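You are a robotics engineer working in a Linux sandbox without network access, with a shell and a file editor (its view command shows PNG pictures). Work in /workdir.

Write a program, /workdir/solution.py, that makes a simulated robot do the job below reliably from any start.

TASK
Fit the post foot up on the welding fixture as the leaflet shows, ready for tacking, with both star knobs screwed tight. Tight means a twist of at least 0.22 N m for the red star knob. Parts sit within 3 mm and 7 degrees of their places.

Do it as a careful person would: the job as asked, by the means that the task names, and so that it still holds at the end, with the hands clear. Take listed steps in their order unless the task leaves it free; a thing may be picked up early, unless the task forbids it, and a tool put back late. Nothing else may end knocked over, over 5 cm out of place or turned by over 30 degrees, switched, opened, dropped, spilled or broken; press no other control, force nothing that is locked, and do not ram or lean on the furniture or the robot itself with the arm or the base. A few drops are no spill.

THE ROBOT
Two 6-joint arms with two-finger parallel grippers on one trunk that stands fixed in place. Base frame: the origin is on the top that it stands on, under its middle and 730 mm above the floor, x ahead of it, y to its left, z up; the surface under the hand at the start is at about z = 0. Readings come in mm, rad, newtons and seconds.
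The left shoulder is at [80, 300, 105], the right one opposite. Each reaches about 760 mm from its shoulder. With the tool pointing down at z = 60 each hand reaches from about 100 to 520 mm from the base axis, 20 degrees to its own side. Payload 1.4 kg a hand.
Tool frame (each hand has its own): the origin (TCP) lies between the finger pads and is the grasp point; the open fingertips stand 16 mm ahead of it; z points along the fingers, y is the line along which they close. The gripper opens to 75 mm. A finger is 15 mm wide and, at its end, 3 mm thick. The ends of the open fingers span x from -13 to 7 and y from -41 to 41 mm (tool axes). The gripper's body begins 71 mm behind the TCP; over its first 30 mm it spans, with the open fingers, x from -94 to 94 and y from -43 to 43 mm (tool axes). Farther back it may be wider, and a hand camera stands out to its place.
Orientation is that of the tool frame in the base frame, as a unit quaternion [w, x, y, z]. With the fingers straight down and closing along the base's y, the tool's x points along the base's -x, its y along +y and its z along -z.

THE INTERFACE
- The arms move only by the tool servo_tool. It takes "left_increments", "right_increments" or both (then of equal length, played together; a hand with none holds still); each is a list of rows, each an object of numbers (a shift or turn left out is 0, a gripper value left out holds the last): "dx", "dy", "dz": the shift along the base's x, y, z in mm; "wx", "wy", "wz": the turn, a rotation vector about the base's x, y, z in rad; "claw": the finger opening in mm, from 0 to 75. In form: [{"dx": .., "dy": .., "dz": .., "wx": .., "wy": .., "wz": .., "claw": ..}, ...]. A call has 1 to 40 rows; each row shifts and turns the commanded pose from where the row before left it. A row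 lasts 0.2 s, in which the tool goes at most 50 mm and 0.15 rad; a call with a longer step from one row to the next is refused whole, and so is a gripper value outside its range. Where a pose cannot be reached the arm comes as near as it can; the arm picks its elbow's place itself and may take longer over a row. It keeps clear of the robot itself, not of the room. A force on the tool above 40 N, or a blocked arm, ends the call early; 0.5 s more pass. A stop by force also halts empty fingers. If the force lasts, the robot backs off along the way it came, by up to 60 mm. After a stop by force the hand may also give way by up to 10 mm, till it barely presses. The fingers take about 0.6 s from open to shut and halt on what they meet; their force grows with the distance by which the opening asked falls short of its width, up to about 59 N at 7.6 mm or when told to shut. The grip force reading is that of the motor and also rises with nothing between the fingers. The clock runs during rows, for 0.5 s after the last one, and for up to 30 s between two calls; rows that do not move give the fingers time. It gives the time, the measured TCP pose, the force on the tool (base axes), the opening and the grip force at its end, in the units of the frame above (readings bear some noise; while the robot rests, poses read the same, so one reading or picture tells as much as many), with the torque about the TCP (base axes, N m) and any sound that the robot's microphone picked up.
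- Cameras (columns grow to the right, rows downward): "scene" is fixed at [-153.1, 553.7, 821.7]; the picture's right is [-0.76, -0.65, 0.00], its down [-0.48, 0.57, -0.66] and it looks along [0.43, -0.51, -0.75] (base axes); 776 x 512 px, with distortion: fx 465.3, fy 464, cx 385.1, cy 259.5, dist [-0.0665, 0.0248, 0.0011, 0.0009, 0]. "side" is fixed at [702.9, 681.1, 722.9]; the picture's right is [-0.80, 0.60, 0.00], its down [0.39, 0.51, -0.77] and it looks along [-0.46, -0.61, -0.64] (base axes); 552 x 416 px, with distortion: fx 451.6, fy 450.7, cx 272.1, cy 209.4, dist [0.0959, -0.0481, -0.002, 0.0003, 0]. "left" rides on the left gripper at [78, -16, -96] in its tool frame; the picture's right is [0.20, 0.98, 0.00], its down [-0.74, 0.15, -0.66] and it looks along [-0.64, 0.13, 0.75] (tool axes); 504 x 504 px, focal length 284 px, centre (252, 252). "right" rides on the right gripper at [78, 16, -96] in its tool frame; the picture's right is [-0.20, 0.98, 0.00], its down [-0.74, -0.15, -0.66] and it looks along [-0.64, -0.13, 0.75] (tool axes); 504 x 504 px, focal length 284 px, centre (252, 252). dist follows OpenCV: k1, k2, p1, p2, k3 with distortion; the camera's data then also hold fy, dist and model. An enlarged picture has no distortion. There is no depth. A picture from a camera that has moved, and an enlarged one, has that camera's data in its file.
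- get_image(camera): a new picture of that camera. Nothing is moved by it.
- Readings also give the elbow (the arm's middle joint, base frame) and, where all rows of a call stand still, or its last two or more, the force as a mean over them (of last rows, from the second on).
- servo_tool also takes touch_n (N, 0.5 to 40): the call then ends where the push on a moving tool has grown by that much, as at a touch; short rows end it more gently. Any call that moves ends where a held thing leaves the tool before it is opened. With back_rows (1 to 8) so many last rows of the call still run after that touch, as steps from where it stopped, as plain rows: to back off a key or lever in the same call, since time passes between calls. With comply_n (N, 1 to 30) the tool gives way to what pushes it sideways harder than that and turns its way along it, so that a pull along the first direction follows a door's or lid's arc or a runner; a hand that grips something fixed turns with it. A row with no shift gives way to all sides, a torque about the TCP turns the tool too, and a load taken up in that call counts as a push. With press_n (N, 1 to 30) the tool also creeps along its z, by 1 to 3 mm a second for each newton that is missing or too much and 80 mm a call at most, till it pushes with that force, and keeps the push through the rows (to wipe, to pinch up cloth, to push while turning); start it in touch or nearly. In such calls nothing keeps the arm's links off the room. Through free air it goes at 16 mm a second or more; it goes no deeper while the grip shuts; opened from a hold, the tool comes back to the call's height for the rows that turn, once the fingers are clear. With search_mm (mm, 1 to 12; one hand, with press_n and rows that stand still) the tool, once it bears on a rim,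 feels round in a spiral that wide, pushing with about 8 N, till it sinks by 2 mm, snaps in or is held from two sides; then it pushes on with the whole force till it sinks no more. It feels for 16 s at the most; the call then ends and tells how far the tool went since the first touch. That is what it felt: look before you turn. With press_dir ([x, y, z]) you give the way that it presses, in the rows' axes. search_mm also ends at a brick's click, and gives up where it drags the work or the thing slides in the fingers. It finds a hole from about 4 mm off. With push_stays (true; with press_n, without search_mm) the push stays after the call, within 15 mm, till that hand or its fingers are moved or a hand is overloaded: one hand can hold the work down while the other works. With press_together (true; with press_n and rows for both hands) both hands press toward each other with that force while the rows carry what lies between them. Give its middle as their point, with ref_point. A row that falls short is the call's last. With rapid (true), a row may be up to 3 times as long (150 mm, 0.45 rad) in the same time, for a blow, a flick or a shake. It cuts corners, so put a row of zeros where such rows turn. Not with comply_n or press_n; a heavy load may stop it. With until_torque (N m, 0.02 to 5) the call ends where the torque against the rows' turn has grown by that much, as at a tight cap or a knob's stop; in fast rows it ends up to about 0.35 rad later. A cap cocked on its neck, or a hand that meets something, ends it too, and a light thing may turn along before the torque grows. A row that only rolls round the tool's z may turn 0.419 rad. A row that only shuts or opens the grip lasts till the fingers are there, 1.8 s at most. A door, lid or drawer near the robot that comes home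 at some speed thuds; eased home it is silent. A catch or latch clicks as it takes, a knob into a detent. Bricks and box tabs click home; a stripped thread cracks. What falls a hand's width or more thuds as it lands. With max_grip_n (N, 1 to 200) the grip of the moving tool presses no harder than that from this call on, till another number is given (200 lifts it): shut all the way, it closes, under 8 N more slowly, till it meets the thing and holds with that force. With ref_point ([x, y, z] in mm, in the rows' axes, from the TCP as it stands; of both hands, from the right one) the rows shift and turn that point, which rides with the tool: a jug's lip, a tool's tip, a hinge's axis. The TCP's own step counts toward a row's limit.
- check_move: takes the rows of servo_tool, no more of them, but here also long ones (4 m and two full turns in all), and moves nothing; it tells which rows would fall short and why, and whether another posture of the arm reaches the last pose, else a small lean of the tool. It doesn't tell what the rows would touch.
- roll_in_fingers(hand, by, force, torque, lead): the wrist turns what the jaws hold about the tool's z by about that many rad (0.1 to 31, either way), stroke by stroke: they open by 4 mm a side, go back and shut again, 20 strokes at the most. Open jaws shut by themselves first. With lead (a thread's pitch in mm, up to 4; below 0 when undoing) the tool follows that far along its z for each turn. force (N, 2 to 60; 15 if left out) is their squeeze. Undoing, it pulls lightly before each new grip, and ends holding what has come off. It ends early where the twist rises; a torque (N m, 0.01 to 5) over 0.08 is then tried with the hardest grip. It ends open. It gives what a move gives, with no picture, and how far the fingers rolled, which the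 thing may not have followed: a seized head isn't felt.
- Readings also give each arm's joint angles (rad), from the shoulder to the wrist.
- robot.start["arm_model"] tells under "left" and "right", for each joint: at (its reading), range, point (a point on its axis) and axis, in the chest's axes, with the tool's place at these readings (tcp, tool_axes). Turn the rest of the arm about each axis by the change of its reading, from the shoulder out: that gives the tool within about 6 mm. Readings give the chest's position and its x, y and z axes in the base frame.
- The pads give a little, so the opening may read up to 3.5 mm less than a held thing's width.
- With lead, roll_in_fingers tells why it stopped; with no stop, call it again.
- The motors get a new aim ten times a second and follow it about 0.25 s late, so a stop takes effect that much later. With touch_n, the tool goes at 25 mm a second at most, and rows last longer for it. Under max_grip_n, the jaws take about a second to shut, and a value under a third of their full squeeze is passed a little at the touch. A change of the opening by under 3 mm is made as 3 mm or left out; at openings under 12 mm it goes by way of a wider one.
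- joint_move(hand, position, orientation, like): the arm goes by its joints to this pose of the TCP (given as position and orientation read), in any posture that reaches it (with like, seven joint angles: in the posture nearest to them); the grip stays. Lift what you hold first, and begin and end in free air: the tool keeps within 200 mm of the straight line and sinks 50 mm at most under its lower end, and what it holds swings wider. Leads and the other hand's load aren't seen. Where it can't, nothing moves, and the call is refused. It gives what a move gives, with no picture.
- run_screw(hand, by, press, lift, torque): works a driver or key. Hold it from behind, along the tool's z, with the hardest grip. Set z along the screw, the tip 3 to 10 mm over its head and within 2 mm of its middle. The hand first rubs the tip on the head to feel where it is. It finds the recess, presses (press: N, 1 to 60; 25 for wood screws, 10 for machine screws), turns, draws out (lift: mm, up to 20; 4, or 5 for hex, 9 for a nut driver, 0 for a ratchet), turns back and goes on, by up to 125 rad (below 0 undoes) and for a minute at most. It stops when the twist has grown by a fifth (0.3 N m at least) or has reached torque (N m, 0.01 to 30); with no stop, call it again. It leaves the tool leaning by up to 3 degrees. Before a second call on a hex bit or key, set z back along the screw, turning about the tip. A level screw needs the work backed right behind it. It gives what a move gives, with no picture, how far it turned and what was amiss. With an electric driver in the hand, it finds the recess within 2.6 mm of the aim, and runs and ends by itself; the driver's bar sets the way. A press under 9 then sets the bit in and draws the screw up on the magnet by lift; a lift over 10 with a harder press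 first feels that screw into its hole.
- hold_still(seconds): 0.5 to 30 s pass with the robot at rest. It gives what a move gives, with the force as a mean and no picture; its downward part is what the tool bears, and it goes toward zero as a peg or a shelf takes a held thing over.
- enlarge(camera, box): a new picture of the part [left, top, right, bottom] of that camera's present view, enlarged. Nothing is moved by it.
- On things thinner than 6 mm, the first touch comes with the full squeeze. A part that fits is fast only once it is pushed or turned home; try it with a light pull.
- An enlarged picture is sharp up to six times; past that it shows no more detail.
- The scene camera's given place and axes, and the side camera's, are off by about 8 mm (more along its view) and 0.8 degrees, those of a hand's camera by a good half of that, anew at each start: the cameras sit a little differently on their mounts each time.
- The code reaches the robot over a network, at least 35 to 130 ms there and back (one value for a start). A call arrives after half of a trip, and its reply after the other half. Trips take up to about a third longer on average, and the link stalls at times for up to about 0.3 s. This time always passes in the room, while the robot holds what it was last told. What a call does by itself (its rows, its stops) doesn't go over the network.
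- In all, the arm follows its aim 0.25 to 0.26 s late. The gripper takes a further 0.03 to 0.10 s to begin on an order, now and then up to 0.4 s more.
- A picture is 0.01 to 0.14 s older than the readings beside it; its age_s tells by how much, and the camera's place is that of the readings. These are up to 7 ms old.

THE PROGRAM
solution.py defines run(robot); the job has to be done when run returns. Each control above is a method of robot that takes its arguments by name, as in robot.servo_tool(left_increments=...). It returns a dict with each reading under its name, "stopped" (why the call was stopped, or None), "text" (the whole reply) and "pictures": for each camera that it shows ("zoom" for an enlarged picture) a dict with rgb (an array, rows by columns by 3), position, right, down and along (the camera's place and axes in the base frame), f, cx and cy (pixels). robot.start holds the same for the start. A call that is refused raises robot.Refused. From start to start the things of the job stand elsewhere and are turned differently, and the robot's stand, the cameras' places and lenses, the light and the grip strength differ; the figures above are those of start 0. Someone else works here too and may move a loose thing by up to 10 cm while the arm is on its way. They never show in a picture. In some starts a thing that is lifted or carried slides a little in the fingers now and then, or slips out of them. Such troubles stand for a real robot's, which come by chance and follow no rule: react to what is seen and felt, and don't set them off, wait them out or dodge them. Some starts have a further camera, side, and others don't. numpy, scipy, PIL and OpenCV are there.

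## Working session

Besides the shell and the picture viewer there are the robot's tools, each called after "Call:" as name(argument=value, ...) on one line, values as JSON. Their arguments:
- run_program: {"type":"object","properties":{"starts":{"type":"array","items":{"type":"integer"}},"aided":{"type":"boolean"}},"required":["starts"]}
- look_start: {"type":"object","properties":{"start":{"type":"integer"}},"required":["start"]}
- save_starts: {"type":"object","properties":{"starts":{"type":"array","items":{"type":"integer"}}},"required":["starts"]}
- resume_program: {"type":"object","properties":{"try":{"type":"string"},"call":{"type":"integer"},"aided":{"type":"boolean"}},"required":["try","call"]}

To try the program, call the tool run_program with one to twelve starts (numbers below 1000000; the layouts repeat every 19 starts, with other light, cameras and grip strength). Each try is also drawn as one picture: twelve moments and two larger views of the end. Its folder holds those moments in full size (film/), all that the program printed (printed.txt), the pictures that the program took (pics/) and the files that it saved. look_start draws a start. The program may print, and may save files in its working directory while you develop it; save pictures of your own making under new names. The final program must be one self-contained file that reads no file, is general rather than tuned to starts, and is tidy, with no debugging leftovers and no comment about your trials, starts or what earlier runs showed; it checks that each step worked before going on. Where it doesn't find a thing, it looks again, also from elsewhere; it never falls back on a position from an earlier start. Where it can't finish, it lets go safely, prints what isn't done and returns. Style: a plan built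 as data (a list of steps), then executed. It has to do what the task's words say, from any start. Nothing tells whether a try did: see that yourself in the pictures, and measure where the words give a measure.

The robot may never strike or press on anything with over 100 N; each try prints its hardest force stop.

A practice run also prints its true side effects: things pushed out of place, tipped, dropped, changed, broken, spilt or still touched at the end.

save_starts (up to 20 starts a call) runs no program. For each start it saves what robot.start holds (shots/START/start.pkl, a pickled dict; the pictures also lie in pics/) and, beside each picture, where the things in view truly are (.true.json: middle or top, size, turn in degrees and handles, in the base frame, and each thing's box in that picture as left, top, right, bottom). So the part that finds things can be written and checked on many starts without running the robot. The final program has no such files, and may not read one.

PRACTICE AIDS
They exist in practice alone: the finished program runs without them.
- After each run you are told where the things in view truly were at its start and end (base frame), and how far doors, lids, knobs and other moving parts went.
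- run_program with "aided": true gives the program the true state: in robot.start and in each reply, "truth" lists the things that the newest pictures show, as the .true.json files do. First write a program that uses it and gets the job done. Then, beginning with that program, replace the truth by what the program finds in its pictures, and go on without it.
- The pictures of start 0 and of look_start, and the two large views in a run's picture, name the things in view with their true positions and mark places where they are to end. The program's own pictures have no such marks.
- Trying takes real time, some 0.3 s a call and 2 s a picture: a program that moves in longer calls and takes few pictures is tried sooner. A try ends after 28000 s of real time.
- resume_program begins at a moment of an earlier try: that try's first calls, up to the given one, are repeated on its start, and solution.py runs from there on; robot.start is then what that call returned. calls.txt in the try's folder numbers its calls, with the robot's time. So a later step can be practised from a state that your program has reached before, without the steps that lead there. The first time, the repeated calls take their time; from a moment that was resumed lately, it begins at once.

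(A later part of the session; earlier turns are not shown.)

```bash
cd /workdir && cat src/j_plan.py src/k_steps.py
```

```text
# ---------------------------------------------------------------- choosing grasps and moves

PAD = np.array([(x, 0, z) for z in range(-11, 14, 2) for x in range(5, -12, -2) if x > -6.5 - (14 - z) * .85], float)
GAP, LIFT, BACK_OFF = 5., 22., 85.
PARKING_COST, PASSING_COST = 4., 9.
Move = collections.namedtuple("Move", "cost action arm tool grasp width more", defaults=[None] * 4)
SKEWS = np.array([shift(z=9) @ turn(EX, angle) @ shift(z=-9) for angle in (-24, -12, 12, 24)])


def hand_distance(hand, opening, points):
    """How far points in the tool's frame are from the hand."""
    camera = np.linalg.norm(points - apply(MOUNTS[hand], (0, 0, -12)), axis=-1) - 24
    return np.min([fingers_shape(round(opening)).distance(points), body_shape(round(opening)).distance(points), camera], 0)


@functools.lru_cache(None)
def grasps(kind):
    """The ways to hold a part: tool poses in its frame, the widths gripped, and costs that rise as the pads bear less."""
    table = []
    for axis, width, points in kind.grips:
        sides = (1,) if len(kind.symmetries) > 1 and not axis[2] else (1, -1)
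        for point, side, angle, depth in itertools.product(points, sides, range(0, 360, 10), (16.5, 13, 10, 6, 1)):
            z = rot(axis * angle * DEG) @ (EX if axis[2] else -EZ)
            G = pose(point - depth * z, np.array([cross(axis * side, z), axis * side, z]).T)
            bearing = PAD[np.all([kind.shape.distance(apply(G, PAD + EY * s * (width / 2 - 1.2))) < 0 for s in (1, -1)], 0)]
            if len(bearing) >= 9 and hand_distance("left", width + 2 * GAP, apply(inv(G), kind.skin[::3])).min() > 3:
                leverage = norm(apply(G, bearing.mean(0)) - kind.shape.middle)
                table.append((G, width, 14 / len(bearing) + 2 / bearing.std(0).max() + leverage / 60 + 2 * (depth > 14)
                              + 1.5 * (kind.round and width < 12)))
    return tuple(np.array(column) for column in zip(*table))


class Holds:
    """Ways for one arm to hold a part, each with the cost of its moves so far and the first one's tool pose and grasp."""

    def __init__(self, arm, kind, G, width, cost, first=None):
        keep = np.isfinite(cost)
        self.arm, self.kind, self.G, self.width, self.cost = arm, kind, G[keep], width[keep], cost[keep]
        self.first, self.least = None if first is None else first[keep], cost.min(initial=np.inf)

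    def dearer(self, extra, first=None):
        return Holds(self.arm, self.kind, self.G, self.width, self.cost + extra, self.first if first is None else first)

    def through(self, T, rise, relief, watched=False, skew=SAME):
        """Those of them with which the part can be at the pose T, and that much above it."""
        arm, held = self.arm, self.kind.symmetries[:, None] @ self.G
        tools = T @ held @ skew
        q, high = arm.solve(tools), arm.solve(shift(z=rise + 20) @ tools)
        tilt = np.arccos(np.clip(-tools[..., 2, 2], -1, 1))
        costs = np.where(tilt < 1.75, arm.strain(q, arm.solve(shift(z=rise) @ tools)) + tilt ** 2, np.inf)
        costs += (5 if watched else 1.5) * np.maximum(.55 + tools[..., 2, :3] @ arm.mount[:3, 2], 0)
        others = arm.other.rods(arm.other.refuges(relief)[-1])
        for width in np.unique(self.width):
            chosen = np.isfinite(costs) & (self.width == width)
            if chosen.any():
                room = arm.room(q[chosen], width + 2 * GAP, relief, others)
                above = np.nan_to_num(np.minimum(*arm.clearance(high[chosen], width + 2 * GAP, others)), nan=99)
                costs[chosen] += np.array([np.inf, 1.2, .3, 0])[room * (above > 4)]
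        best, each = costs.argmin(0), np.arange(len(self.G))
        return self.dearer(costs[best, each], np.stack([tools, held], 2)[best, each] if self.first is None else None)

    def move(self, action):
        if not len(self.G):
            return Move(np.inf, action, self.arm)
        best = self.cost.argmin()
        return Move(self.least, action, self.arm, *self.first[best], self.width[best])


def parkings(kind, world, relief):
    """Free places between the arms to put a part down, with the depth to which it goes in."""
    F = world.fixture
    slots = [(F @ step.place, step.depth) for step in PLAN if step.kind is kind and kind in (GUSSET, CHEEK, WEB)]
    places = [(T, depth) for T, depth in slots if relief.ground(T[:3, 3]) < T[2, 3] + 2]
    if kind in (BAR, POST, PIN):
        spots = [shift(x, y) @ turn(EZ, yaw) for y in range(-150, 151, 30) for x, yaw in
                 (((-60, 90), (60, 90), (-30, 0)) if kind is BAR else ((-60, 0), (60, 0)))]
        spots = [(F @ T, 13., DECK) for T in spots if np.abs(apply(T, kind.shape.corners)[:, 1]).max() < 165]
    else:
        rests = kind.rests[:2 if kind is GUSSET else 1]
        spots = [(shift(x, y) @ turn(EZ, yaw) @ rest, 0., 0.) for x in range(130, 470, 35) for y in range(-120, 121, 40)
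                 for rest in rests for yaw in range(0, 360 // (len(kind.symmetries) if rest[2, 2] > .9 else 1), 45)]
    for T, depth, level in sorted(spots, key=lambda spot: max(norm(spot[0][:3, 3] - shoulder(hand)) for hand in SIDE)):
        outline = (apply(T, kind.skin)[:, None] + np.c_[circle(6, sides=4), np.zeros(4)]).reshape(-1, 3)
        if relief.height(outline).max() < level + 6 and len(places) < (8 if kind.round else 32):
            places.append((T, depth))
    return places


MEETINGS = np.array([pose((x, 0, z), from_quaternion(q)) for x, z in ((250, 230), (330, 230), (290, 290))
                     for q in unit(np.random.default_rng(2).normal(size=(1200, 4)))])


def hands_apart(giver, A, giver_width, taker, B, taker_width):
    """How far two hands at the poses A and B stay from each other as they come and go."""
    least = np.inf
    for out_a, out_b in ((0, 0), (0, 18), (18, 0), (0, 45), (45, 0)):
        relative = inv(A @ shift(z=-out_a)) @ B @ shift(z=-out_b)
        for one, width, two, width_two, T in ((giver, giver_width, taker, taker_width, relative),
                                              (taker, taker_width, giver, giver_width, inv(relative))):
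            points = apply(T, hand_points(two.hand, round(width_two + GAP))[0][::2])
            least = min(least, hand_distance(one.hand, width + GAP, points).min() - GAP / 2)
            if least < 2:
                return least
    return least


def passing(givers, takers, relief, action):
    """The best way to pass the part in the air from one of the givers' holds to one of the takers'."""
    giver, taker, kind = givers.arm, takers.arm, givers.kind
    best, dice = Move(np.inf, action, giver), np.random.default_rng(3)
    if not len(givers.G) or not len(takers.G):
        return best
    a, b, s = (dice.integers(len(table), size=6000) for table in (givers.G, takers.G, kind.symmetries))
    a, b, s = np.unique([a, b, s], axis=1)
    A, B = givers.G[a], kind.symmetries[s] @ takers.G[b]
    costs = givers.cost[a] + takers.cost[b] + PASSING_COST
    pads = np.linalg.norm(apply(A, [(0, 0, 8)]) - apply(B, [(0, 0, 8)]), axis=2)[:, 0]
    awkward = 2 * np.maximum(dot(A[:, :3, 2], B[:, :3, 2]) + .3, 0) + np.maximum(24 - pads, 0) / 4
    tried, places = 0, MEETINGS @ pose(-kind.shape.middle)
    for i in np.argsort(costs + awkward + dice.uniform(0, 1, len(a)))[:1200]:
        widths = givers.width[a[i]], takers.width[b[i]]
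        apart = hands_apart(giver, A[i], widths[0], taker, B[i], widths[1])
        if apart < 2:
            continue
        hands = (giver, places @ A[i], widths[0]), (taker, places @ B[i], widths[1])
        postures = [(arm.solve(tools), arm.solve(tools @ shift(z=-BACK_OFF))) for arm, tools, _ in hands]
        total = costs[i] + 6 / min(apart, 12) + giver.strain(*postures[0]) + taker.strain(*postures[1])
        total += sum(1.5 * np.maximum(tools[:, :3, 2] @ [0, SIDE[arm.hand], .7] + .6, 0) for arm, tools, _ in hands)
        for m in np.argsort(total)[:3]:
            if total[m] < best.cost and all(arm.room(np.array([q[m] for q in own]), width + 2 * GAP, relief,
                                                     arm.other.rods(others[0][m])[:4]).min() == 3
                                            for (arm, _, width), own, others in zip(hands, postures, postures[::-1])):
                first = (hands[0][1][m], A[i]) if givers.first is None else givers.first[a[i]]
                best = Move(total[m], action, giver, *first, widths[0], (B[i], widths[1]))
        tried += 1
        if tried > 60:
            break
    return best


def next_move(arms, world, thing, goal, depth, straight, failures=0):
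    """The first move on the cheapest way to get a part to its goal: at once, by putting it down for a new
    grasp, or by passing it from hand to hand. A straight grasp at the goal is one along the part's axis."""
    kind, holder, relief = thing.kind, thing.holder, world.relief(thing)
    G, width, cost = grasps(kind)
    every = [Holds(arm, kind, G, width, cost + np.random.default_rng(failures).uniform(0, max(failures - 1, 0), len(G))) for arm in arms]

    def finishing(holds):
        if straight:
            rolls = np.mean(slack(holds.arm.solve(goal @ shift(z=30) @ DOWN @ yaws(72))) > .06)
            holds = holds.dearer(np.where((holds.G[:, 2, 2] > -.995) | (rolls < .25), np.inf, 40 * max(.6 - rolls, 0)))
        return holds.through(goal, depth + 8, relief, True)

    def cheapest(moves):
        return min(moves, key=lambda move: move.cost)

    def action(name):
        return name if holder else "pick"

    if holder:
        starts = [Holds(holder, kind, holder.meant[None], np.array([holder.width]), np.zeros(1))]
    else:
        starts = [holds.through(thing.T, max(LIFT, thing.depth + 6), relief) for holds in every]
        if not any(len(holds.G) for holds in starts):
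            starts = [holds.through(thing.T, LIFT, relief, skew=skew).dearer(6 * abs(skew[1, 2])) for holds in every for skew in SKEWS]
    best = cheapest(finishing(holds).move(action("seat")) for holds in starts)
    if best.cost < min(holds.least for holds in starts) + PARKING_COST + 2:
        return best
    ends, stops = [finishing(holds) for holds in every], []
    for T, sunk_in in parkings(kind, world, relief):
        arrive = cheapest(holds.through(T, sunk_in + 8, relief, True).move(action("park")) for holds in starts)
        leave = min(holds.through(T, LIFT, relief).least for holds in ends)
        stops.append((arrive._replace(more=sunk_in), leave, T, sunk_in))
        best = cheapest([best, stops[-1][0]._replace(cost=arrive.cost + leave + PARKING_COST)])
    if best.cost < min(holds.least for holds in starts) + min(holds.least for holds in ends) + PASSING_COST:
        return best
    best = cheapest([best] + [passing(givers, takers, relief, action("hand_over"))
                              for givers in starts for takers in ends if takers.arm is not givers.arm])
    if np.isfinite(best.cost):
        return best
    for _, leave, T, sunk_in in sorted(stops, key=lambda stop: stop[1])[:2]:
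        for givers in starts:
            takers = every[arms.index(givers.arm.other)].through(T, sunk_in + 8, relief, True).dearer(leave + PARKING_COST)
            best = cheapest([best, passing(givers, takers, relief, action("hand_over"))])
    for arrive, _, T, _ in sorted(stops, key=lambda stop: stop[0].cost)[:4]:
        for holds, takers in zip(every, ends[::-1]):
            onward = passing(holds.through(T, LIFT, relief), takers, relief, "pick")
            best = cheapest([best, arrive._replace(cost=arrive.cost + PARKING_COST + onward.cost)])
    return best


# ---------------------------------------------------------------- the plan

class Step:
    """A part's place on the fixture, how far it slides down into it, the kinds of parts that guide it there,
    and the twist to which it is screwed."""

    def __init__(self, kind, x, y, z, yaw=0, depth=13., guides=(), twist=0.):
        self.kind, self.place = kind, shift(x, y, z) @ turn(EZ, yaw)
        self.depth, self.guides, self.twist = depth, guides, twist
        self.name = f"the {kind.name} at ({x}, {y})"


PLAN = [
    Step(BAR, 0, 30, 0), Step(BAR, 0, -30, 0),
    Step(POST, 0, 120, 0), Step(POST, 0, -120, 0),
    Step(PIN, 0, 60, 0), Step(PIN, 0, -60, 0),
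    Step(SOLE, 0, 0, 14, depth=18.),
    Step(STRAP, 0, 90, 22, depth=20.), Step(STRAP, 0, -90, 22, yaw=180, depth=20.),
    Step(KNOB, 0, 90, 34, depth=8., twist=.42), Step(KNOB, 0, -90, 34, depth=8., twist=.42),
    Step(GUSSET, 0, 35, 22, yaw=180, depth=7., guides=(SOLE,)), Step(GUSSET, 0, -35, 22, depth=7., guides=(SOLE,)),
    Step(CHEEK, 15, 0, 22, depth=7., guides=(SOLE,)), Step(CHEEK, -15, 0, 22, depth=7., guides=(SOLE,)),
    Step(WEB, 0, 17, 22, yaw=90, depth=50., guides=(CHEEK,)), Step(WEB, 0, -17, 22, yaw=90, depth=50., guides=(CHEEK,)),
    Step(CROWN, 0, 0, 72, depth=9., guides=(WEB,)),
    Step(PIPE, 0, 0, 22, depth=56., guides=(CROWN,)),
]
```

```bash
cd /workdir && cat src/l_work.py src/m_main.py; cat dev.py devlog.py opt.py mk.sh r2.py
```

```text
# ---------------------------------------------------------------- handling the parts

ENTERED, PATIENCE = .5, 7
PITCH, LOBE, WIDE, GRIP_HEIGHT = 1.25, 60, 52, 21.5


class Fitter:
    """Carries out the steps: takes parts up, brings them to their places and checks each move."""

    def __init__(self, arms, world, survey):
        self.arms, self.world, self.survey = arms, world, survey

    def fitted(self):
        return [thing for thing in self.world.things if thing.step]

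    def goal(self, step):
        """The step's place, moved as far as the parts that guide it are off theirs."""
        F = self.world.fixture
        goal = F @ step.place
        guides = [thing for thing in self.fitted() if thing.kind in step.guides]
        if not guides:
            return goal
        marks = apply(goal, box(-15, 15, -15, 15) @ np.eye(2, 3)) + EZ * step.depth
        moved = np.mean([apply(thing.T @ inv(nearest_like(thing.kind, F @ thing.step.place, thing.T)), marks) for thing in guides], 0)
        was, now = ((points - points.mean(0)) @ [1, 1j, 0] for points in (marks, moved))
        return nudge(goal, np.r_[(moved - marks).mean(0)[:2], 0, 0, 0, np.angle(now @ was.conj())])

    def on_stud(self, thing):
        """Whether the thing is a knob that stands on one of the studs, where the thread may hold it."""
        return thing.T[2, 2] > .98 and any(
            norm(off[:2]) < 5 and off[2] < step.depth + 4 for step in PLAN if step.twist and step.kind is thing.kind
            for off in [gap(self.world.fixture @ step.place, thing.T)])

    # -------- looking

    def bearings(self, view, without):
        """Put the camera where the fixture and what stands on it show it to be; the motion that undoes this."""
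        world, F = self.world, self.world.fixture
        fitted = [thing for thing in self.fitted() if thing is not without]
        group = LANDMARKS + [(thing.shape, inv(F) @ thing.T) for thing in fitted]
        A = lever(F[:3, 3] - view.eye)
        fit = locate(world.unveil([view], *world.cell[:2], *fitted), group, F, A @ spread(1.2, .3) @ A.T)
        drift = fit.T @ inv(F) if fit.share > .4 else SAME
        view.T = inv(drift) @ view.T
        note("bear", round(fit.share, 2), round(fit.length))
        return drift

    def feel(self, arm):
        """Check by the opening that the fingers still hold their load."""
        if not self.holds(arm):
            raise Trouble(f"the {arm.load.name} is not in the {arm.hand} hand")

    def see_load(self, arm, views, drift=SAME, widely=False):
        """Measure how the load lies in the fingers: near where it was felt, unless it has plainly slid."""
        thing, tool = arm.load, inv(drift) @ arm.tool()
        T, axes, spin = tool @ inv(arm.grasp), tool[:3, :3], 15 if thing.kind is KNOB else .8
        self.world.unveil(views, thing)
        fit = settle_on(views, thing.kind, T, spread([1.2, .5, 1.2], [.7, 1, spin], axes))
        wide = settle_on(views, thing.kind, T, spread([4, .7, 4], [1.5, 9, spin + 1], axes), 5)
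        note("narrow/wide", round(fit.share, 2), round(wide.share, 2))
        if wide.share > fit.share + (.02 if widely else .3 if thing.kind is BAR else .12):
            fit = wide
        note("load", round(fit.share, 2), round(fit.length), fmt(gap(inv(arm.grasp), inv(tool) @ fit.T)))
        keep(views, [(thing.shape, fit.T)])
        if fit.share < .3:
            raise Trouble(f"the {thing.name} does not show in the {arm.hand} hand")
        arm.grasp = inv(fit.T) @ tool
        thing.T = arm.tool() @ inv(arm.grasp)

    def both_views(self, arm, thing):
        """Pictures of a part over the fixture from this hand and from the idle one, and this hand's drift."""
        point, span = thing.middle - 3 * EZ, 2 * thing.shape.radius + 80
        arm.other.watch(apply(thing.T, thing.kind.skin[::len(thing.kind.skin) // 40 + 1]))
        views = [arm.look(point, span), arm.other.look(point, span + 30)]
        drift, _ = [self.bearings(view, thing) for view in views]
        return views, drift

    # -------- moves

    def take(self, arm, thing, T, grasp, width):
        """Shut the fingers on a part at the pose T; they square it up and bring it to their middle."""
        off = gap(inv(grasp), inv(arm.tool()) @ T) @ lever(-inv(grasp)[:3, 3]).T
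        arm.set_claw(0)
        note("grip", round(arm.opening - width, 1), fmt(off))
        if not -5.5 < arm.opening - width < 3 or arm.opening < 1.2:
            arm.set_claw(max(arm.opening, width) + 2 * GAP)
            raise Trouble(f"the {arm.hand} hand missed the {thing.name}")
        arm.load, arm.meant, arm.width, thing.holder = thing, grasp, width, arm
        arm.grasp = grasp @ inv(nudge(SAME, off * [1, 0, 1, 0, 1, 0]))

    def let_go(self, arm):
        thing, arm.load = arm.load, None
        if thing.holder is arm:
            thing.holder = None
        arm.set_claw(max(arm.width + 2 * GAP, 14))

    def pick(self, thing, move, step):
        arm, world, kind = move.arm, self.world, thing.kind
        relative, top = inv(thing.T) @ move.tool, apply(thing.T, thing.shape.corners)[:, 2].max()
        hover = max(top + 14 - apply(move.tool, (0, 0, 14))[2], 24)
        q, relief, others = arm.solve(move.tool[None]), world.relief(thing), arm.other.rods(arm.other.refuges(world.relief())[-1])
        opening = widest(move.width, lambda opening: arm.room(q, opening, relief, others, spare=0)[0] > 1)
        arm.travel(arm.raised(q[0], hover), claw=opening, landing=True)
        view = arm.look(thing.middle, 2 * thing.shape.radius + 60)
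        world.unveil([view], thing)
        fit = settle_on([view], kind, thing.T, spread([2.5, 2.5, .6 if thing.depth else 1], [1.5, 1.5, 4]))
        fit = fit_free([view], kind, fit, relief)
        note("seen", round(fit.share, 2), round(fit.length), fmt(gap(thing.T, fit.T)))
        keep([view], [(thing.shape, fit.T)])
        if fit.share < .35:
            raise Trouble(f"the {thing.name} is not where it was")
        thing.T = fit.T
        tool = thing.T @ relative
        way = unit(EZ - tool[:3, 1] * tool[2, 1])
        near = arm.solve(pose(way * 15) @ tool)
        if norm(gap(tool, move.tool)[:2]) > 3:
            arm.glide(arm.raised(near, hover - 15), landing=True)
        if norm(gap(arm.tool(), tool)[:2]) > 4:
            arm.creep(near)
        arm.follow(arm.line(arm.aim, near, 8.) + arm.line(near, arm.solve(tool), 6.), landing=True)
        if norm(arm.miss[:3]) > 2.2:
            arm.glide(arm.solve(tool), landing=True, free=False)
        self.take(arm, thing, thing.T, move.grasp, move.width)
        if not self.on_stud(thing):
            arm.glide(arm.raised(arm.solve(tool), max(LIFT, thing.depth + 6)), 6., landing=kind.mass > .3)
        thing.depth = 0.
        self.feel(arm)

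    def probe(self, arm, goal, depth, drift, twist):
        """Dip the load again and again where its hole most likely is; the drift with which it went in, if it did."""
        thing, touches = arm.load, []
        heights = apply(goal, thing.shape.corners)[:, 2]
        foot = thing.shape.corners[heights < heights.min() + .2].mean(0)
        spots = np.dstack(np.meshgrid(*[np.arange(-3, 3.1, .25)] * 2))
        belief = np.exp(-dot(spots, spots) / 1.) + .06 * np.exp(-dot(spots, spots) / 5.)

        def posture(height):
            return arm.raised(arm.solve(drift @ shift(*spot, depth + min(height, 0)) @ goal @ arm.grasp), max(height, 0))

        def landed():
            return apply(inv(drift) @ thing.T, foot) - apply(goal, foot) - EZ * depth

        for _ in range(5 if twist else 10):
            spot = spots.reshape(-1, 2)[np.argmax(cv2.GaussianBlur(belief, (0, 0), 2.4))]
            level = np.median(touches) if touches else 0
            arm.dip(posture(max(level, 0) + 4), posture(-min(depth + 1, 10)))
            touch = landed()
            if -ENTERED * min(depth, 10) < touch[2] < min(level, 0) - 1 and not twist:
                arm.glide(posture(-min(depth, 10)), landing=True, free=False)
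            note("dip", spot, touch.round(1), landed()[2].round(1))
            if self.catches(arm, twist) if twist else landed()[2] < -ENTERED * min(depth, 10):
                return pose(landed() * [1, 1, 0]) @ drift
            self.feel(arm)
            arm.allow_for(np.r_[(.75 if norm(touch[:2] - spot) > 2 else .45) * (touch[:2] - spot), 0, 0, 0, 0])
            belief *= 1 - .85 * np.exp(-(np.linalg.norm(spots - touch[:2], axis=2) / .8) ** 3)
            touches.append(touch[2])

    def press_home(self, arm, goal, depth, drift):
        """Shake the load down to its goal; whether it got there."""
        for beyond in (3, 9) if depth else (1,):
            arm.glide(arm.solve(drift @ shift(z=-beyond) @ goal @ arm.grasp), 5., landing=True, free=False)
            note("down", round((inv(drift) @ arm.load.T)[2, 3] - goal[2, 3], 1), arm.force)
            if (inv(drift) @ arm.load.T)[2, 3] - goal[2, 3] < np.clip(.4 * depth, 3.5, 7.5):
                return True
        return not depth

    def lower(self, arm, goal, depth, twist):
        """Aim the load at the goal by both hands' cameras and feel it into its hole; the hand's drift."""
        thing, drift, felt = arm.load, SAME, arm.grasp

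        def posture(height):
            return arm.raised(arm.solve(drift @ shift(z=depth + 4) @ goal @ arm.grasp), height - 4)

        arm.travel(posture(17))
        for attempt in range(4):
            if attempt:
                arm.glide(posture(13), 6.)
            arm.allow_for(arm.dip(posture(17 - 4 * bool(attempt)), posture(10 - 3 * bool(attempt))))
            self.feel(arm)
            views, drift = self.both_views(arm, thing)
            arm.grasp = felt
            self.see_load(arm, views, drift, widely=attempt % 2)
            if twist:
                self.clear_for_rolling(arm)
            entered = self.probe(arm, goal, depth, drift, twist) if depth else drift
            if entered is not None and (twist or self.press_home(arm, goal, depth, entered)):
                return entered
        arm.glide(posture(17))
        raise Trouble(f"the {thing.name} would not go in")

    def leave(self, arm, goal, depth):
        """Let the load go at its goal, lift the hand and see that it sits there."""
        thing = arm.load
        self.let_go(arm)
        thing.depth = depth
        arm.glide(arm.raised(arm.aim, 35), 7.)
        if not self.sits(arm, thing, goal):
            raise Trouble(f"the {thing.name} does not sit in its place")

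    def put(self, thing, move, goal, depth):
        goal = nearest_like(thing.kind, goal, move.tool @ inv(move.arm.meant))
        self.lower(move.arm, goal, depth, 0.)
        self.leave(move.arm, goal, depth)

    def fasten(self, thing, move, goal, depth, twist):
        """Start the knob on its stud, with room to roll the hand forward, and screw it tight."""
        arm, drift = move.arm, SAME
        goal = nearest_like(thing.kind, goal, move.tool @ inv(arm.meant))
        self.clear_for_rolling(arm)
        if not (self.on_stud(thing) and self.catches(arm, twist)):
            first, last = arm.sweep(shift(z=depth) @ goal @ arm.grasp, WIDE)
            drift = self.lower(arm, goal @ turn(EZ, np.clip(LOBE + 15 - last, 0, -first)), depth, twist)
        seat = (drift @ goal)[2, 3]
        self.screw(arm, seat, np.clip(thing.T[2, 3] - seat + 2, 0, depth), twist)
        self.leave(arm, pose(goal[:3, 3], plumb(arm.tool() @ DOWN)[:3, :3]), depth)

    def sits(self, arm, thing, goal):
        """Whether both hands' cameras show the part at the goal; if so, note just where it is."""
        thing.T = goal
        views, _ = self.both_views(arm, thing)
        fit = settle_on(self.world.unveil(views, thing), thing.kind, goal, spread([1, 1, 2], [2, 2, 15 if thing.kind is KNOB else 1.5]))
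        off = gap(goal, fit.T)
        note("sits", round(fit.share, 2), round(fit.length), fmt(off))
        keep(views, [(thing.shape, fit.T)])
        if fit.share < .4 or norm(off[:2]) > 2.5 or not -3.5 < off[2] < 2.5 or norm(off[3:5]) > 5 * DEG:
            return False
        thing.T = settle_on(views, thing.kind, nudge(goal, off * [1, 1, 0, 0, 0, 1]), spread([.5, .5, .03], [.05, .05, 1])).T
        return True

    def clear_for_rolling(self, arm):
        q = arm.solve(plumb(arm.tool()) @ yaws(24))
        arm.other.make_way(q[slack(q) > -.1])

    def catches(self, arm, twist):
        """Give the knob a short turn on its stud, and tell by a light pull whether the thread has taken it."""
        centre = plumb(arm.tool())
        end = min(arm.sweep(centre, arm.width)[1], LOBE)
        stopped = arm.roll(shift(z=-4) @ centre, 0, end, until_torque=twist)
        self.feel(arm)
        arm.trace([shift(z=height) @ (plumb(arm.tool()) if stopped else centre @ turn(EZ, end)) for height in (0, 3, 6, 9)])
        note("pull", round(arm.tool()[2, 3] - centre[2, 3], 1))
        self.feel(arm)
        return arm.tool()[2, 3] < centre[2, 3] + 3.5

    def screw(self, arm, seat, travel, twist):
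        """Run the knob down to the height seat by strokes, then turn it on in small steps until it holds the twist."""
        centre = plumb(arm.tool())
        arm.trace([centre @ shift(z=depth) for depth in (-2, -1, 0)])
        angle, turned, small_steps, tight = 0., 0., 0, 0
        centre[2, 3] = seat + travel + GRIP_HEIGHT
        first, last = arm.sweep(centre, WIDE)
        note("sweep", first, last)

        def rolled(near):
            return near + rotvec((inv(centre @ turn(EZ, near)) @ arm.tool())[:3, :3])[2] / DEG

        while tight < 2:
            if turned * PITCH / 360 > travel + 4 or last - first < LOBE + 10:
                raise Trouble("the knob does not get tight")
            here = centre @ shift(z=min(turned * PITCH / 360, travel))
            if last - angle < (5 if small_steps else 15) or not turned:
                now = rolled(angle)
                angle = now - LOBE * max((now - first) // LOBE, 0)
                arm.set_claw(WIDE)
                arm.roll(here, now, angle, 14, rapid=True)
                arm.set_claw(0)
            if arm.opening < arm.width - 8:
                raise Trouble("the knob has slipped out of the fingers")
            end, stopped = angle + 5 if small_steps else last, None
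            if small_steps:
                arm.roll(here, angle, end)
            else:
                far = turned * PITCH / 360 < travel - 2.5
                stopped = arm.roll(here, angle, end, 14 if far else 7, PITCH, rapid=far, until_torque=twist)
                end = rolled((angle + end) / 2) if stopped else end
            tight = tight + 1 if small_steps and arm.twist > twist else 0
            small_steps = 10 if stopped or arm.twist > twist / 2 else max(small_steps - 1, 0)
            turned, angle = turned + max(end - angle, 1), end
            note(f"{turned:.0f}:{arm.twist}/{arm.opening:.0f}", *([(arm.tool()[:3, 3] - here[:3, 3]).round()] if not small_steps else []))

    def seat(self, thing, move, step):
        if step.twist:
            self.fasten(thing, move, self.goal(step), step.depth, step.twist)
        else:
            self.put(thing, move, self.goal(step), step.depth)
        thing.step = step

    def park(self, thing, move, step):
        self.put(thing, move, move.tool @ inv(move.arm.meant), move.more)

    def reach_in(self, taker, thing, grasp):
        """Bring the open fingers round a part that the other hand holds, by looking at it; where it was seen."""
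        seen = thing.T
        for distance in (46, 30, 30, 30):
            taker.creep(taker.solve(seen @ grasp @ shift(z=-distance)))
            view = taker.look(thing.middle, 2 * thing.shape.radius + 50)
            fit = settle_on(self.world.unveil([view], thing), thing.kind, seen, spread(1.5, 1.))
            note("other", round(fit.share, 2), fmt(gap(thing.T, fit.T)))
            keep([view], [(thing.shape, fit.T)])
            seen = fit.T if fit.share > .45 else seen
            if distance < 40:
                taker.creep(taker.solve(seen @ grasp))
                note("at", fmt(gap(seen @ grasp, taker.tool())))
                if norm(gap(seen @ grasp, taker.tool())[:3]) < 3.5:
                    return seen
        raise Blocked(taker, taker.aim, f"cannot get its fingers round the {thing.name}")

    def hand_over(self, thing, move, step):
        giver, taker, (grasp, width) = move.arm, move.arm.other, move.more
        place, back = move.tool @ inv(giver.meant), shift(z=-BACK_OFF)
        opening = widest(width, lambda opening: hands_apart(giver, giver.meant, giver.width, taker, grasp, opening - 2 * GAP) > 3)
        taker.withdraw()
        giver.travel(giver.solve(move.tool @ back))
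        taker.travel(taker.solve(place @ grasp @ back), claw=opening)
        giver.settle(giver.solve(move.tool))
        self.feel(giver)
        self.see_load(giver, [giver.look(thing.middle, 2 * thing.shape.radius + 50)])
        try:
            self.take(taker, thing, self.reach_in(taker, thing, grasp), grasp, width)
            self.let_go(giver)
        finally:
            empty = giver if thing.holder is taker else taker
            if empty is taker:
                taker.set_claw(opening)
            empty.glide(empty.solve(empty.tool(empty.aim) @ back), 7.)
        taker.glide(taker.solve(place @ grasp @ back))
        giver.withdraw()
        self.feel(taker)

    def set_down(self, thing):
        """Lay the load on a free spot of the table: as it would rest there, or else just under the upright hand."""
        arm, kind, relief, spots = thing.holder, thing.kind, self.world.relief(), self.survey.table(35.)
        resting = sorted((rest @ like @ arm.grasp for rest in kind.rests for like in kind.symmetries), key=lambda tool: tool[2, 2])
        held = np.r_[apply(inv(arm.grasp), kind.shape.corners), fingers_shape(round(arm.opening)).corners]
        places = np.array([shift(x, y) @ yaw for x, y, _ in spots[relief.height(spots, 2) < 12] for yaw in yaws(8)])
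        for upright in [pose(R=tool[:3, :3]) for tool in resting[:3] if tool[2, 2] < -.5] + [DOWN]:
            tools = places @ shift(z=3 - apply(upright, held)[:, 2].min()) @ upright
            q = arm.solve(tools)
            cost = arm.strain(q, arm.solve(shift(z=LIFT) @ tools)) + np.linalg.norm(tools[:, :2, 3] - (250, 0), axis=1) / 100
            for i in np.argsort(cost)[:100]:
                if np.isfinite(cost[i]) and arm.room(q[i:i + 1], arm.width + 2 * GAP, relief)[0]:
                    arm.travel(q[i], landing=True)
                    return self.let_go(arm)
        raise Trouble(f"there is no room to put the {thing.name} down")

    def holds(self, arm):
        return -5.5 < arm.opening - arm.width < 3 + 3 * (arm.load.kind is KNOB) and arm.opening > 1.2

    def free_hands(self):
        """Put down what the hands still hold, open them and lift them clear."""
        for arm in self.arms:
            if arm.load and self.holds(arm) and not self.on_stud(arm.load):
                self.set_down(arm.load)
            elif arm.load:
                self.let_go(arm)
            if arm.tool()[2, 3] < 130:
                with contextlib.suppress(Blocked):
                    arm.glide(arm.raised(arm.aim, 50), 7.)

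    def recover(self, thing, step, arm):
        """After a trouble: free the hands and find out where the part now is."""
        self.free_hands()
        goal = nearest_like(thing.kind, self.goal(step), thing.T)
        if norm((thing.T - goal)[:2, 3]) < 8 and not step.twist and self.sits(arm, thing, goal):
            thing.step = step
            return thing
        self.world.things.remove(thing)
        return self.survey.search(thing.kind, thing.middle)

    def choose(self, step):
        """Of the free parts of the step's kind, the one farthest to its side."""
        side = step.place[1, 3] + step.place[0, 3]
        free = [thing for thing in self.world.things if thing.kind is step.kind and not thing.step]
        return max(free, key=lambda thing: (thing.middle[1] + .1 * thing.middle[0]) * side) if free else self.survey.search(step.kind)

    def carry_out(self, step):
        """Bring a part of the step's kind to its place, trying anew after each trouble."""
        thing, failures, lost = None, 0, False
        for arm in self.arms:
            arm.barred.clear()
        while not (thing and thing.step):
            try:
                if thing not in self.world.things:
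                    thing, lost = self.choose(step), False
                if lost:
                    thing, lost = self.recover(thing, step, arm), False
                    continue
                move = next_move(self.arms, self.world, thing, self.goal(step), step.depth, bool(step.twist), failures)
                if not np.isfinite(move.cost):
                    raise Trouble(f"there is no way to move the {thing.name}")
                note("\n" + move.action, thing.name, move.arm.hand, round(move.cost, 1))
                arm = move.arm
                getattr(self, move.action)(thing, move, step)
            except Trouble as trouble:
                note("\nTROUBLE", trouble)
                failures += 1
                if isinstance(trouble, Blocked):
                    trouble.arm.barred.append(trouble.q)
                if failures > PATIENCE:
                    raise
                lost = thing is not None and (failures % 2 == 0 or not (thing.holder and self.holds(thing.holder)))


def widest(width, fits):
    """The opening with which to go round something of this width: a generous one if it fits."""
    return next((opening for opening in (min(width + 24, 75), min(width + 16, 75)) if fits(opening)), width + 2 * GAP)


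def nearest_like(kind, T, near):
    """Of the poses in which the part looks just as at T, the one turned most like the pose near."""
    turns = T @ (yaws(360) if kind.round else kind.symmetries)
    return turns[np.argmax((turns[:, :3, :3] * near[:3, :3]).sum((1, 2)))]


def run(robot):
    world = World()
    arms = [Arm(robot, hand, world) for hand in SIDE]
    arms[0].other, arms[1].other = arms[1], arms[0]
    survey = Survey(arms, world)
    fitter = Fitter(arms, world, survey)
    to_do = list(PLAN)
    try:
        survey.explore()
        while to_do:
            fitter.carry_out(to_do[0])
            to_do.pop(0)
    except Trouble as trouble:
        print(f"Stopped, for {trouble}. Not fitted:", "; ".join(step.name for step in to_do))
    for withdraw in [fitter.free_hands] + [arm.withdraw for arm in arms]:
        try:
            withdraw()
        except Trouble as trouble:
            print(f"The hands could not be drawn back, for {trouble}.")

import time,os,traceback
SKIP=()
KINDS={k.name:k for k in (BAR,POST,PIN,SOLE,STRAP,KNOB,GUSSET,CHEEK,WEB,CROWN,PIPE)}
def restore014(world,arms,s):
    run=f'/workdir/runs/014_start{s}'; D=pickle.load(open(run+'/survey.pkl','rb'))
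    for a,e in zip(arms,D['errors']): a.set_errors(e)
    world.set_fixture(D['F'])
    for n,T in pickle.load(open(run+'/found.pkl','rb')):
        t=world.add(LEAFLET,T,name=n) if n=='leaflet' else world.add(KINDS[n].shape,T,KINDS[n])
        if t.kind in (CHEEK,WEB,GUSSET): t.depth=12.
    world.unseen=60
def snapshot(world,arms):
    return dict(F=world.fixture,unseen=world.unseen,arms=[(a.errors,a.command,None) for a in arms],
      things=[(t.name,t.T,t.depth,t.step and PLAN.index(t.step)) for t in world.things if t.kind or t.name=='leaflet'])
def restore(world,arms,S):
    world.set_fixture(S['F']); world.unseen=S['unseen']
    for a,(e,c,r) in zip(arms,S['arms']): a.set_errors(e); a.command=c
    for n,T,d,s in S['things']:
        t=world.add(LEAFLET,T,name=n) if n=='leaflet' else world.add(KINDS[n].shape,T,KINDS[n])
        t.depth=d; t.step=None if s is None else PLAN[s]
def save_views(V,name):
    pickle.dump([dict(png=cv2.imencode('.png',v.rgb)[1],f=v.f,c=v.centre,T=v.T,hand=v.arm.hand,q=v.q,oq=v.other_q,op=v.opening,oop=v.other_opening) for v in V],open(name,'wb'))
class Keeper(list):
    def clear(s):
        if s: save_views(s,'views.pkl'); note('\nviews',len(s))
        del s[:]
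def run(robot):
    robot=Logger(robot); world=World(); arms=[Arm(robot,h,world) for h in SIDE]; arms[0].other,arms[1].other=arms[1],arms[0]
    survey=Survey(arms,world); fitter=Fitter(arms,world,survey); CK={}; base=0; first=0
    try:
        if RESUME and RESUME[0].startswith('014'): restore014(world,arms,int(RESUME[0].split('start')[1])); base=RESUME[1]
        elif RESUME:
            base,S=pickle.load(open(f'/workdir/runs/{RESUME[0]}/ckpt.pkl','rb'))[RESUME[1]]; first=RESUME[1]; restore(world,arms,S)
        else:
            survey.views=Keeper()
            try: survey.explore()
            finally: survey.views.clear()
            note('\nsurvey',len(survey.views),round(time.process_time()))
        for i,step in list(enumerate(PLAN))[first:UPTO]:
            if i in SKIP: continue
            CK[i]=(base+len(robot.log)-1,snapshot(world,arms)); pickle.dump(CK,open('ckpt.pkl','wb'))
            note(f'\n@{i} call {CK[i][0]} t {robot.clock:.0f} cpu {time.process_time():.0f}')
            try: fitter.carry_out(step); robot.save()
            except Exception as t:
                note('\nFAILED',i,t if isinstance(t,Trouble) else traceback.format_exc()[-700:]); print('FAILED',i,t); robot.save()
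                try: fitter.free_hands()
                except Trouble as t: print('free',t); break
                if i in (4,5,6,13,14): break
        CK[UPTO]=(base+len(robot.log)-1,snapshot(world,arms)); pickle.dump(CK,open('ckpt.pkl','wb'))
        note(f'\n@{UPTO} call {CK[UPTO][0]} t {robot.clock:.0f}')
        for arm in arms: arm.withdraw()
    except Trouble as t: print('TROUBLE',t)
    except Exception: print(traceback.format_exc()[-900:])
    finally: robot.save()

import pickle
NOTES=open('notes.txt','w'); KEPT=[]
def note(*a): print(*a,end='; ',file=NOTES,flush=True)
def fmt(d): return '['+' '.join(f'{x:.1f}' for x in np.r_[d[:3],np.degrees(d[3:])])+']'
def keep(views,items,**more):
    for v in views:
        im=(255*(v.rgb/255.)**.7).astype(np.uint8)
        for shape,T in items:
            o=Outline(v,[(shape,SAME)],T,5000)
            if len(o.points):
                uv,n,l=o.project(T); off,w=v.peaks(uv,n,2); hit=(w*np.exp(-.5*(off/1.2)**2)).max(1)
                for p,h in zip(uv,hit): cv2.circle(im,tuple(int(x) for x in np.round(p*16)),12,(0,255,0) if h>.4 else (255,0,255),-1,cv2.LINE_AA,4)
        cv2.imwrite(f'fit{len(KEPT):03d}.jpg',im[:,:,::-1]); note(f'#{len(KEPT)}')
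        KEPT.append(dict(more,steps=[t.step and PLAN.index(t.step) for t in v.arm.world.things],F=v.arm.world.fixture,raw=cv2.imwrite(f'raw{len(KEPT):03d}.png',v.rgb),f=v.f,c=v.centre,T=v.T,hand=v.arm.hand,q=v.q,oq=v.other_q,op=v.opening,oop=v.other_opening,
             things=[(t.name,t.T,t.holder and t.holder.hand) for t in v.arm.world.things],item=[(next((t.name for t in v.arm.world.things if t.shape is s),None),T) for s,T in items],errors=(v.arm.errors,v.arm.other.errors)))
class Logger:
    def __init__(s,robot):
        s.clock=0; s._r=robot; s.start=robot.start; s.Refused=robot.Refused; s.log=[('start',{},{k:v for k,v in robot.start.items() if k!='pictures'})]
    def __getattr__(s,n):
        f=getattr(s._r,n)
        def g(**k):
            r=f(**k); s.log.append((n,k,{a:b for a,b in r.items() if a!='pictures'}))
            s.clock=r.get('clock',s.clock)
            if r.get('stopped'): note('STOP',r['stopped'])
            return r
        return g
    def save(s):
        pickle.dump(s.log,open('log.pkl','wb')); pickle.dump(KEPT,open('kept.pkl','wb'))
np.set_printoptions(linewidth=200,suppress=True)
RESUME=None; UPTO=19
#!/bin/bash
# mk.sh UPTO [try stepindex]
if [ -n "$2" ]; then echo "RESUME=('$2',$3); UPTO=$1" > opt.py; else echo "RESUME=None; UPTO=$1" > opt.py; fi
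python3 build.py z devlog.py dev.py opt.py && python3 -c "
import solution,pickle
if solution.RESUME and not solution.RESUME[0].startswith('014'): print('call',pickle.load(open('runs/$2/ckpt.pkl','rb'))[${3:-0}][0])"; rm -f notes.txt
from kv import *
def state(run,at=19,call=None):
    L=pickle.load(open(f'runs/{run}/log.pkl','rb')); C=pickle.load(open(f'runs/{run}/ckpt.pkl','rb')); n,S=C[at]
    w,arms=newworld(); w.set_fixture(S['F']); w.unseen=S['unseen']
    r=[r for _,k,r in L[:(call or n)+1] if 'left_position' in r][-1]
    for a,(e,c,rest) in zip(arms,S['arms']): a.set_errors(e); a.command=c; a.note(r)
    for nm,T,d,s in S['things']:
        t=w.add(LEAFLET,T,name=nm) if nm=='leaflet' else w.add(KINDS[nm].shape,T,KINDS[nm]); t.depth=d; t.step=None if s is None else PLAN[s]
    return w,arms,L
def why(a,q,opening,extra=None):
    w=a.world; relief=w.relief(); P,needed=hand_points(a.hand,round(opening))
    if extra is not None: P,needed=np.r_[P,extra],np.r_[needed,np.ones(len(extra),int)]
    pl=apply(a.tool(q),P); kept=relief.room(pl); rods=a.rods(q)
    links=np.concatenate([np.linspace(r.a,r.b,5)[1:] for r in rods[1:4]])
    bad=kept<needed
    print('  bad',bad.sum(),pl[bad][:3].round(),'near',[round(r.distance(pl[::5]).min()) for r in rods[:2]+a.other.rods(a.other.aim)],'links',relief.clears_link(links).astype(int))
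if __name__=='__main__':
  for s,h,nm in ((1,0,'rest bar'),(3,0,'sole plate'),(5,1,'locating pin')):
    w,arms,L=state(f'034_start{s}'); a=arms[h]
    t=min([t for t in w.things if t.name==nm],key=lambda t:norm(t.middle-a.tool()[:3,3])); t.holder=a; a.load=t; a.grasp=inv(t.T)@a.tool()
    print(s,a.tool()[:3,3].round(),a.tool()[:3,2].round(2),a.aim.round(2),a.opening,'other',a.other.aim.round(2))
    for up in (0,25,50,85,130,190):
        q=a.raised(a.aim,up); print(up,q.round(2),a.tool(q)[:3,3].round(),end=''); why(a,q,a.opening,apply(inv(a.grasp),t.shape.corners))
```

```bash
cd /workdir && cat kv.py; head -c 3500 runs/037_start4/notes.txt; echo; head -20 runs/037_start4/printed.txt; ls runs/037_start4 | head -30
```

```text
from dbg import *
KINDS={k.name:k for k in (BAR,POST,PIN,SOLE,STRAP,KNOB,GUSSET,CHEEK,WEB,CROWN,PIPE)}
class R0: start=pickle.load(open('shots/0/start.pkl','rb'))
def mkview(d,arms,key='jpg'):
    T=d['T']; v=View(dict(rgb=cv2.imdecode(d[key],1) if key in d else cv2.imread(d['file']),f=d['f'],cx=d['c'][0]+.5,cy=d['c'][1]+.5,position=T[:3,3],right=T[:3,0],down=T[:3,1],along=T[:3,2]))
    a=arms[d['hand']=='right']
    if 'errors' in d: a.set_errors(d['errors'][0]); a.other.set_errors(d['errors'][1])
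    a.q,a.other.q,a.opening,a.other.opening=d['q'],d['oq'],d['op'],d['oop']
    v.arm=a; v.q=d['q']; v.hands=v.blockers=a.blockers()+a.other.blockers(6); v.d=d; return v
def newworld():
    w=World(); arms=[Arm(R0,h,w) for h in SIDE]; arms[0].other,arms[1].other=arms[1],arms[0]; return w,arms
def kept(run,ids=None):
    K=pickle.load(open(f'runs/{run}/kept.pkl','rb')); w,arms=newworld()
    return [mkview(dict(K[i],file=f'runs/{run}/raw{i:03d}.png'),arms) for i in (range(len(K)) if ids is None else ids)]
SHORT []; SHORT []; SHORT []; SHORT []; SHORT []; SHORT []; SHORT []; SHORT []; SHORT []; SHORT []; SHORT []; SHORT []; SHORT []; SHORT []; SHORT []; SHORT []; SHORT []; SHORT []; patch 99 [424.  48.   9.] knob 0.73; found star knob [421.  48.  11.] 1.0; patch 91 [422. 196.   9.] knob 0.8; found star knob [420. 195.  11.] 1.0; patch 161 [167. 275.   9.] strap 0.89; found clamp strap [167. 275.   6.] 1.0; patch 160 [330. 302.   9.] strap 0.81; found clamp strap [331. 302.   6.] 1.0; patch 23 [224. 419.   9.] post 0.69; found heel post [225. 419.  20.] 1.0; patch 21 [164. 346.   9.] post 0.7; found heel post [165. 346.  21.] 1.0; patch 39 [314. 609.   9.] pin 0.65; found locating pin [310. 604.  23.] 1.0; patch 37 [505. 467.   9.] pin 0.41; SHORT []; patch 877 [568. 355.   9.] bar 0.71; found rest bar [551. 397.  14.] 1.0; patch 132 [470. 107.   9.] pipe 0.72; found socket pipe [466. 108.  42.] 1.0; patch 94 [ 594. -141.    9.] bar 0.26; patch 81 [313. 465.  29.] bar 0.02; patch 46 [ 328. -323.   27.] bar -0.24; patch 43 [ 48. 393.  17.] bar -0.16; patch 17 [ 417. -350.   16.] bar -0.23; patch 15 [308. 386.  29.] bar -0.01; patch 15 [ 391. -122.    9.] bar 0.0; patch 13 [ 402. -261.    9.] bar 0.06; patch 11 [ 392. -181.    9.] bar -0.05; patch 9 [264. 506.  29.] bar -0.15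; patch 8 [295. 540.  14.] bar -0.08; patch 7 [407. 452.  14.] bar 0.04; patch 501 [579. 328.   9.] bar 0.59; SHORT []; SHORT []; SHORT []; SHORT []; SHORT []; SHORT []; 
views 33; 
survey 0 160; 
@0 call 115 t 480 cpu 160; 
pick rest bar left 2.7; seen 0.06 59 [-3.7 0.8 0.0 -0.0 0.0 -2.0]; #0; 
TROUBLE the rest bar is not where it was; SHORT []; SHORT []; SHORT []; SHORT []; SHORT []; SHORT []; 
TROUBLE no rest bar was found; SHORT []; SHORT []; SHORT []; SHORT []; SHORT []; SHORT []; SHORT []; SHORT []; SHORT []; SHORT []; SHORT []; SHORT []; SHORT []; SHORT []; SHORT []; SHORT []; SHORT []; SHORT []; 
TROUBLE no rest bar was found; SHORT []; SHORT []; SHORT []; SHORT []; SHORT []; SHORT []; SHORT []; SHORT []; SHORT []; SHORT []; SHORT []; SHORT []; SHORT []; SHORT []; SHORT []; SHORT []; SHORT []; SHORT []; 
TROUBLE no rest bar was found; SHORT []; SHORT []; SHORT []; SHORT []; SHORT []; SHORT []; 
TROUBLE no rest bar was found; SHORT []; SHORT []; SHORT []; SHORT []; SHORT []; SHORT []; 
TROUBLE no rest bar was found; SHORT []; SHORT []; SHORT []; SHORT []; SHORT []; SHORT []; 
TROUBLE no rest bar was found; SHORT []; SHORT []; SHORT []; SHORT []; SHORT []; SHORT []; 
TROUBLE no rest bar was found; 
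FAILED 0 no rest bar was found; 
@1 call 185 t 1090 cpu 1909; SHORT []; SHORT []; SHORT []; SHORT []; SHORT []; SHORT []; 
TROUBLE no rest bar was found; SHORT []; SHORT []; SHORT []; SHORT []; SHORT []; SHORT []; 
TROUBLE no rest bar was found; SHORT []; SHORT []; SHORT []; SHORT []; SHORT []; SHORT []; 
TROUBLE no rest bar was found; SHORT []; SHORT []; SHORT []; SHORT []; SHORT []; SHORT []; 
TROUBLE no rest bar was found; SHORT []; SHORT []; SHORT []; SHORT []; SHORT []; 
TROUBLE no rest bar was found; 
TROUBLE no rest bar was found; 
TROUBLE no rest bar was found; 
TROUBLE no rest bar was found; 
FAILED 1 no rest bar was found; 
@2 call 214 t 1437 cpu 3924; 
pick heel post left 1.4; seen 0.72 551 [0.7 0.8 0.0 0.0 0.0 -0.0]; #1; grip -1.0 [-1.7 1.0 -0.6 -0.2 -0.4 -0.1]; 
seat heel post left 0.2; bear 0.78 2022; bear 0.0 0; narrow/wide 0.63 0.65; load 0.63 244 [-0.0 -0.0 -0.7 0.8 0.1 -0.1]; #2; #3; dip [0. 0.] [-2.1  0.3 -0.7] -0.7; dip [0. 0.] [ 0.4  0.4 -9.3] -9.3; 
A picture was left out, for the right arm fell short of its aim.
A picture was left out, for the right arm fell short of its aim.
A picture was left out, for the right arm fell short of its aim.
A picture was left out, for the right arm fell short of its aim.
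A picture was left out, for the right arm fell short of its aim.
A picture was left out, for the right arm fell short of its aim.
A picture was left out, for the right arm has no clear path.
A picture was left out, for the right arm has no clear path.
A picture was left out, for the right arm has no clear path.
A picture was left out, for the right arm has no clear path.
A picture was left out, for the right arm has no clear path.
A picture was left out, for the right arm has no clear path.
A picture was left out, for the right arm fell short of its aim.
A picture was left out, for the right arm has no clear path.
A picture was left out, for the right arm has no clear path.
A picture was left out, for the right arm has no clear path.
A picture was left out, for the right arm has no clear path.
A picture was left out, for the right arm has no clear path.
A picture was left out, for the right arm has no clear path.
A picture was left out, for the right arm fell short of its aim.
calls.txt
ckpt.pkl
film
film.png
fit000.jpg
fit001.jpg
fit002.jpg
fit003.jpg
fit004.jpg
fit005.jpg
fit006.jpg
fit007.jpg
kept.pkl
log.pkl
notes.txt
pics
printed.txt
raw000.png
raw001.png
raw002.png
raw003.png
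raw004.png
raw005.png
raw006.png
raw007.png
solution.py
views.pkl
```

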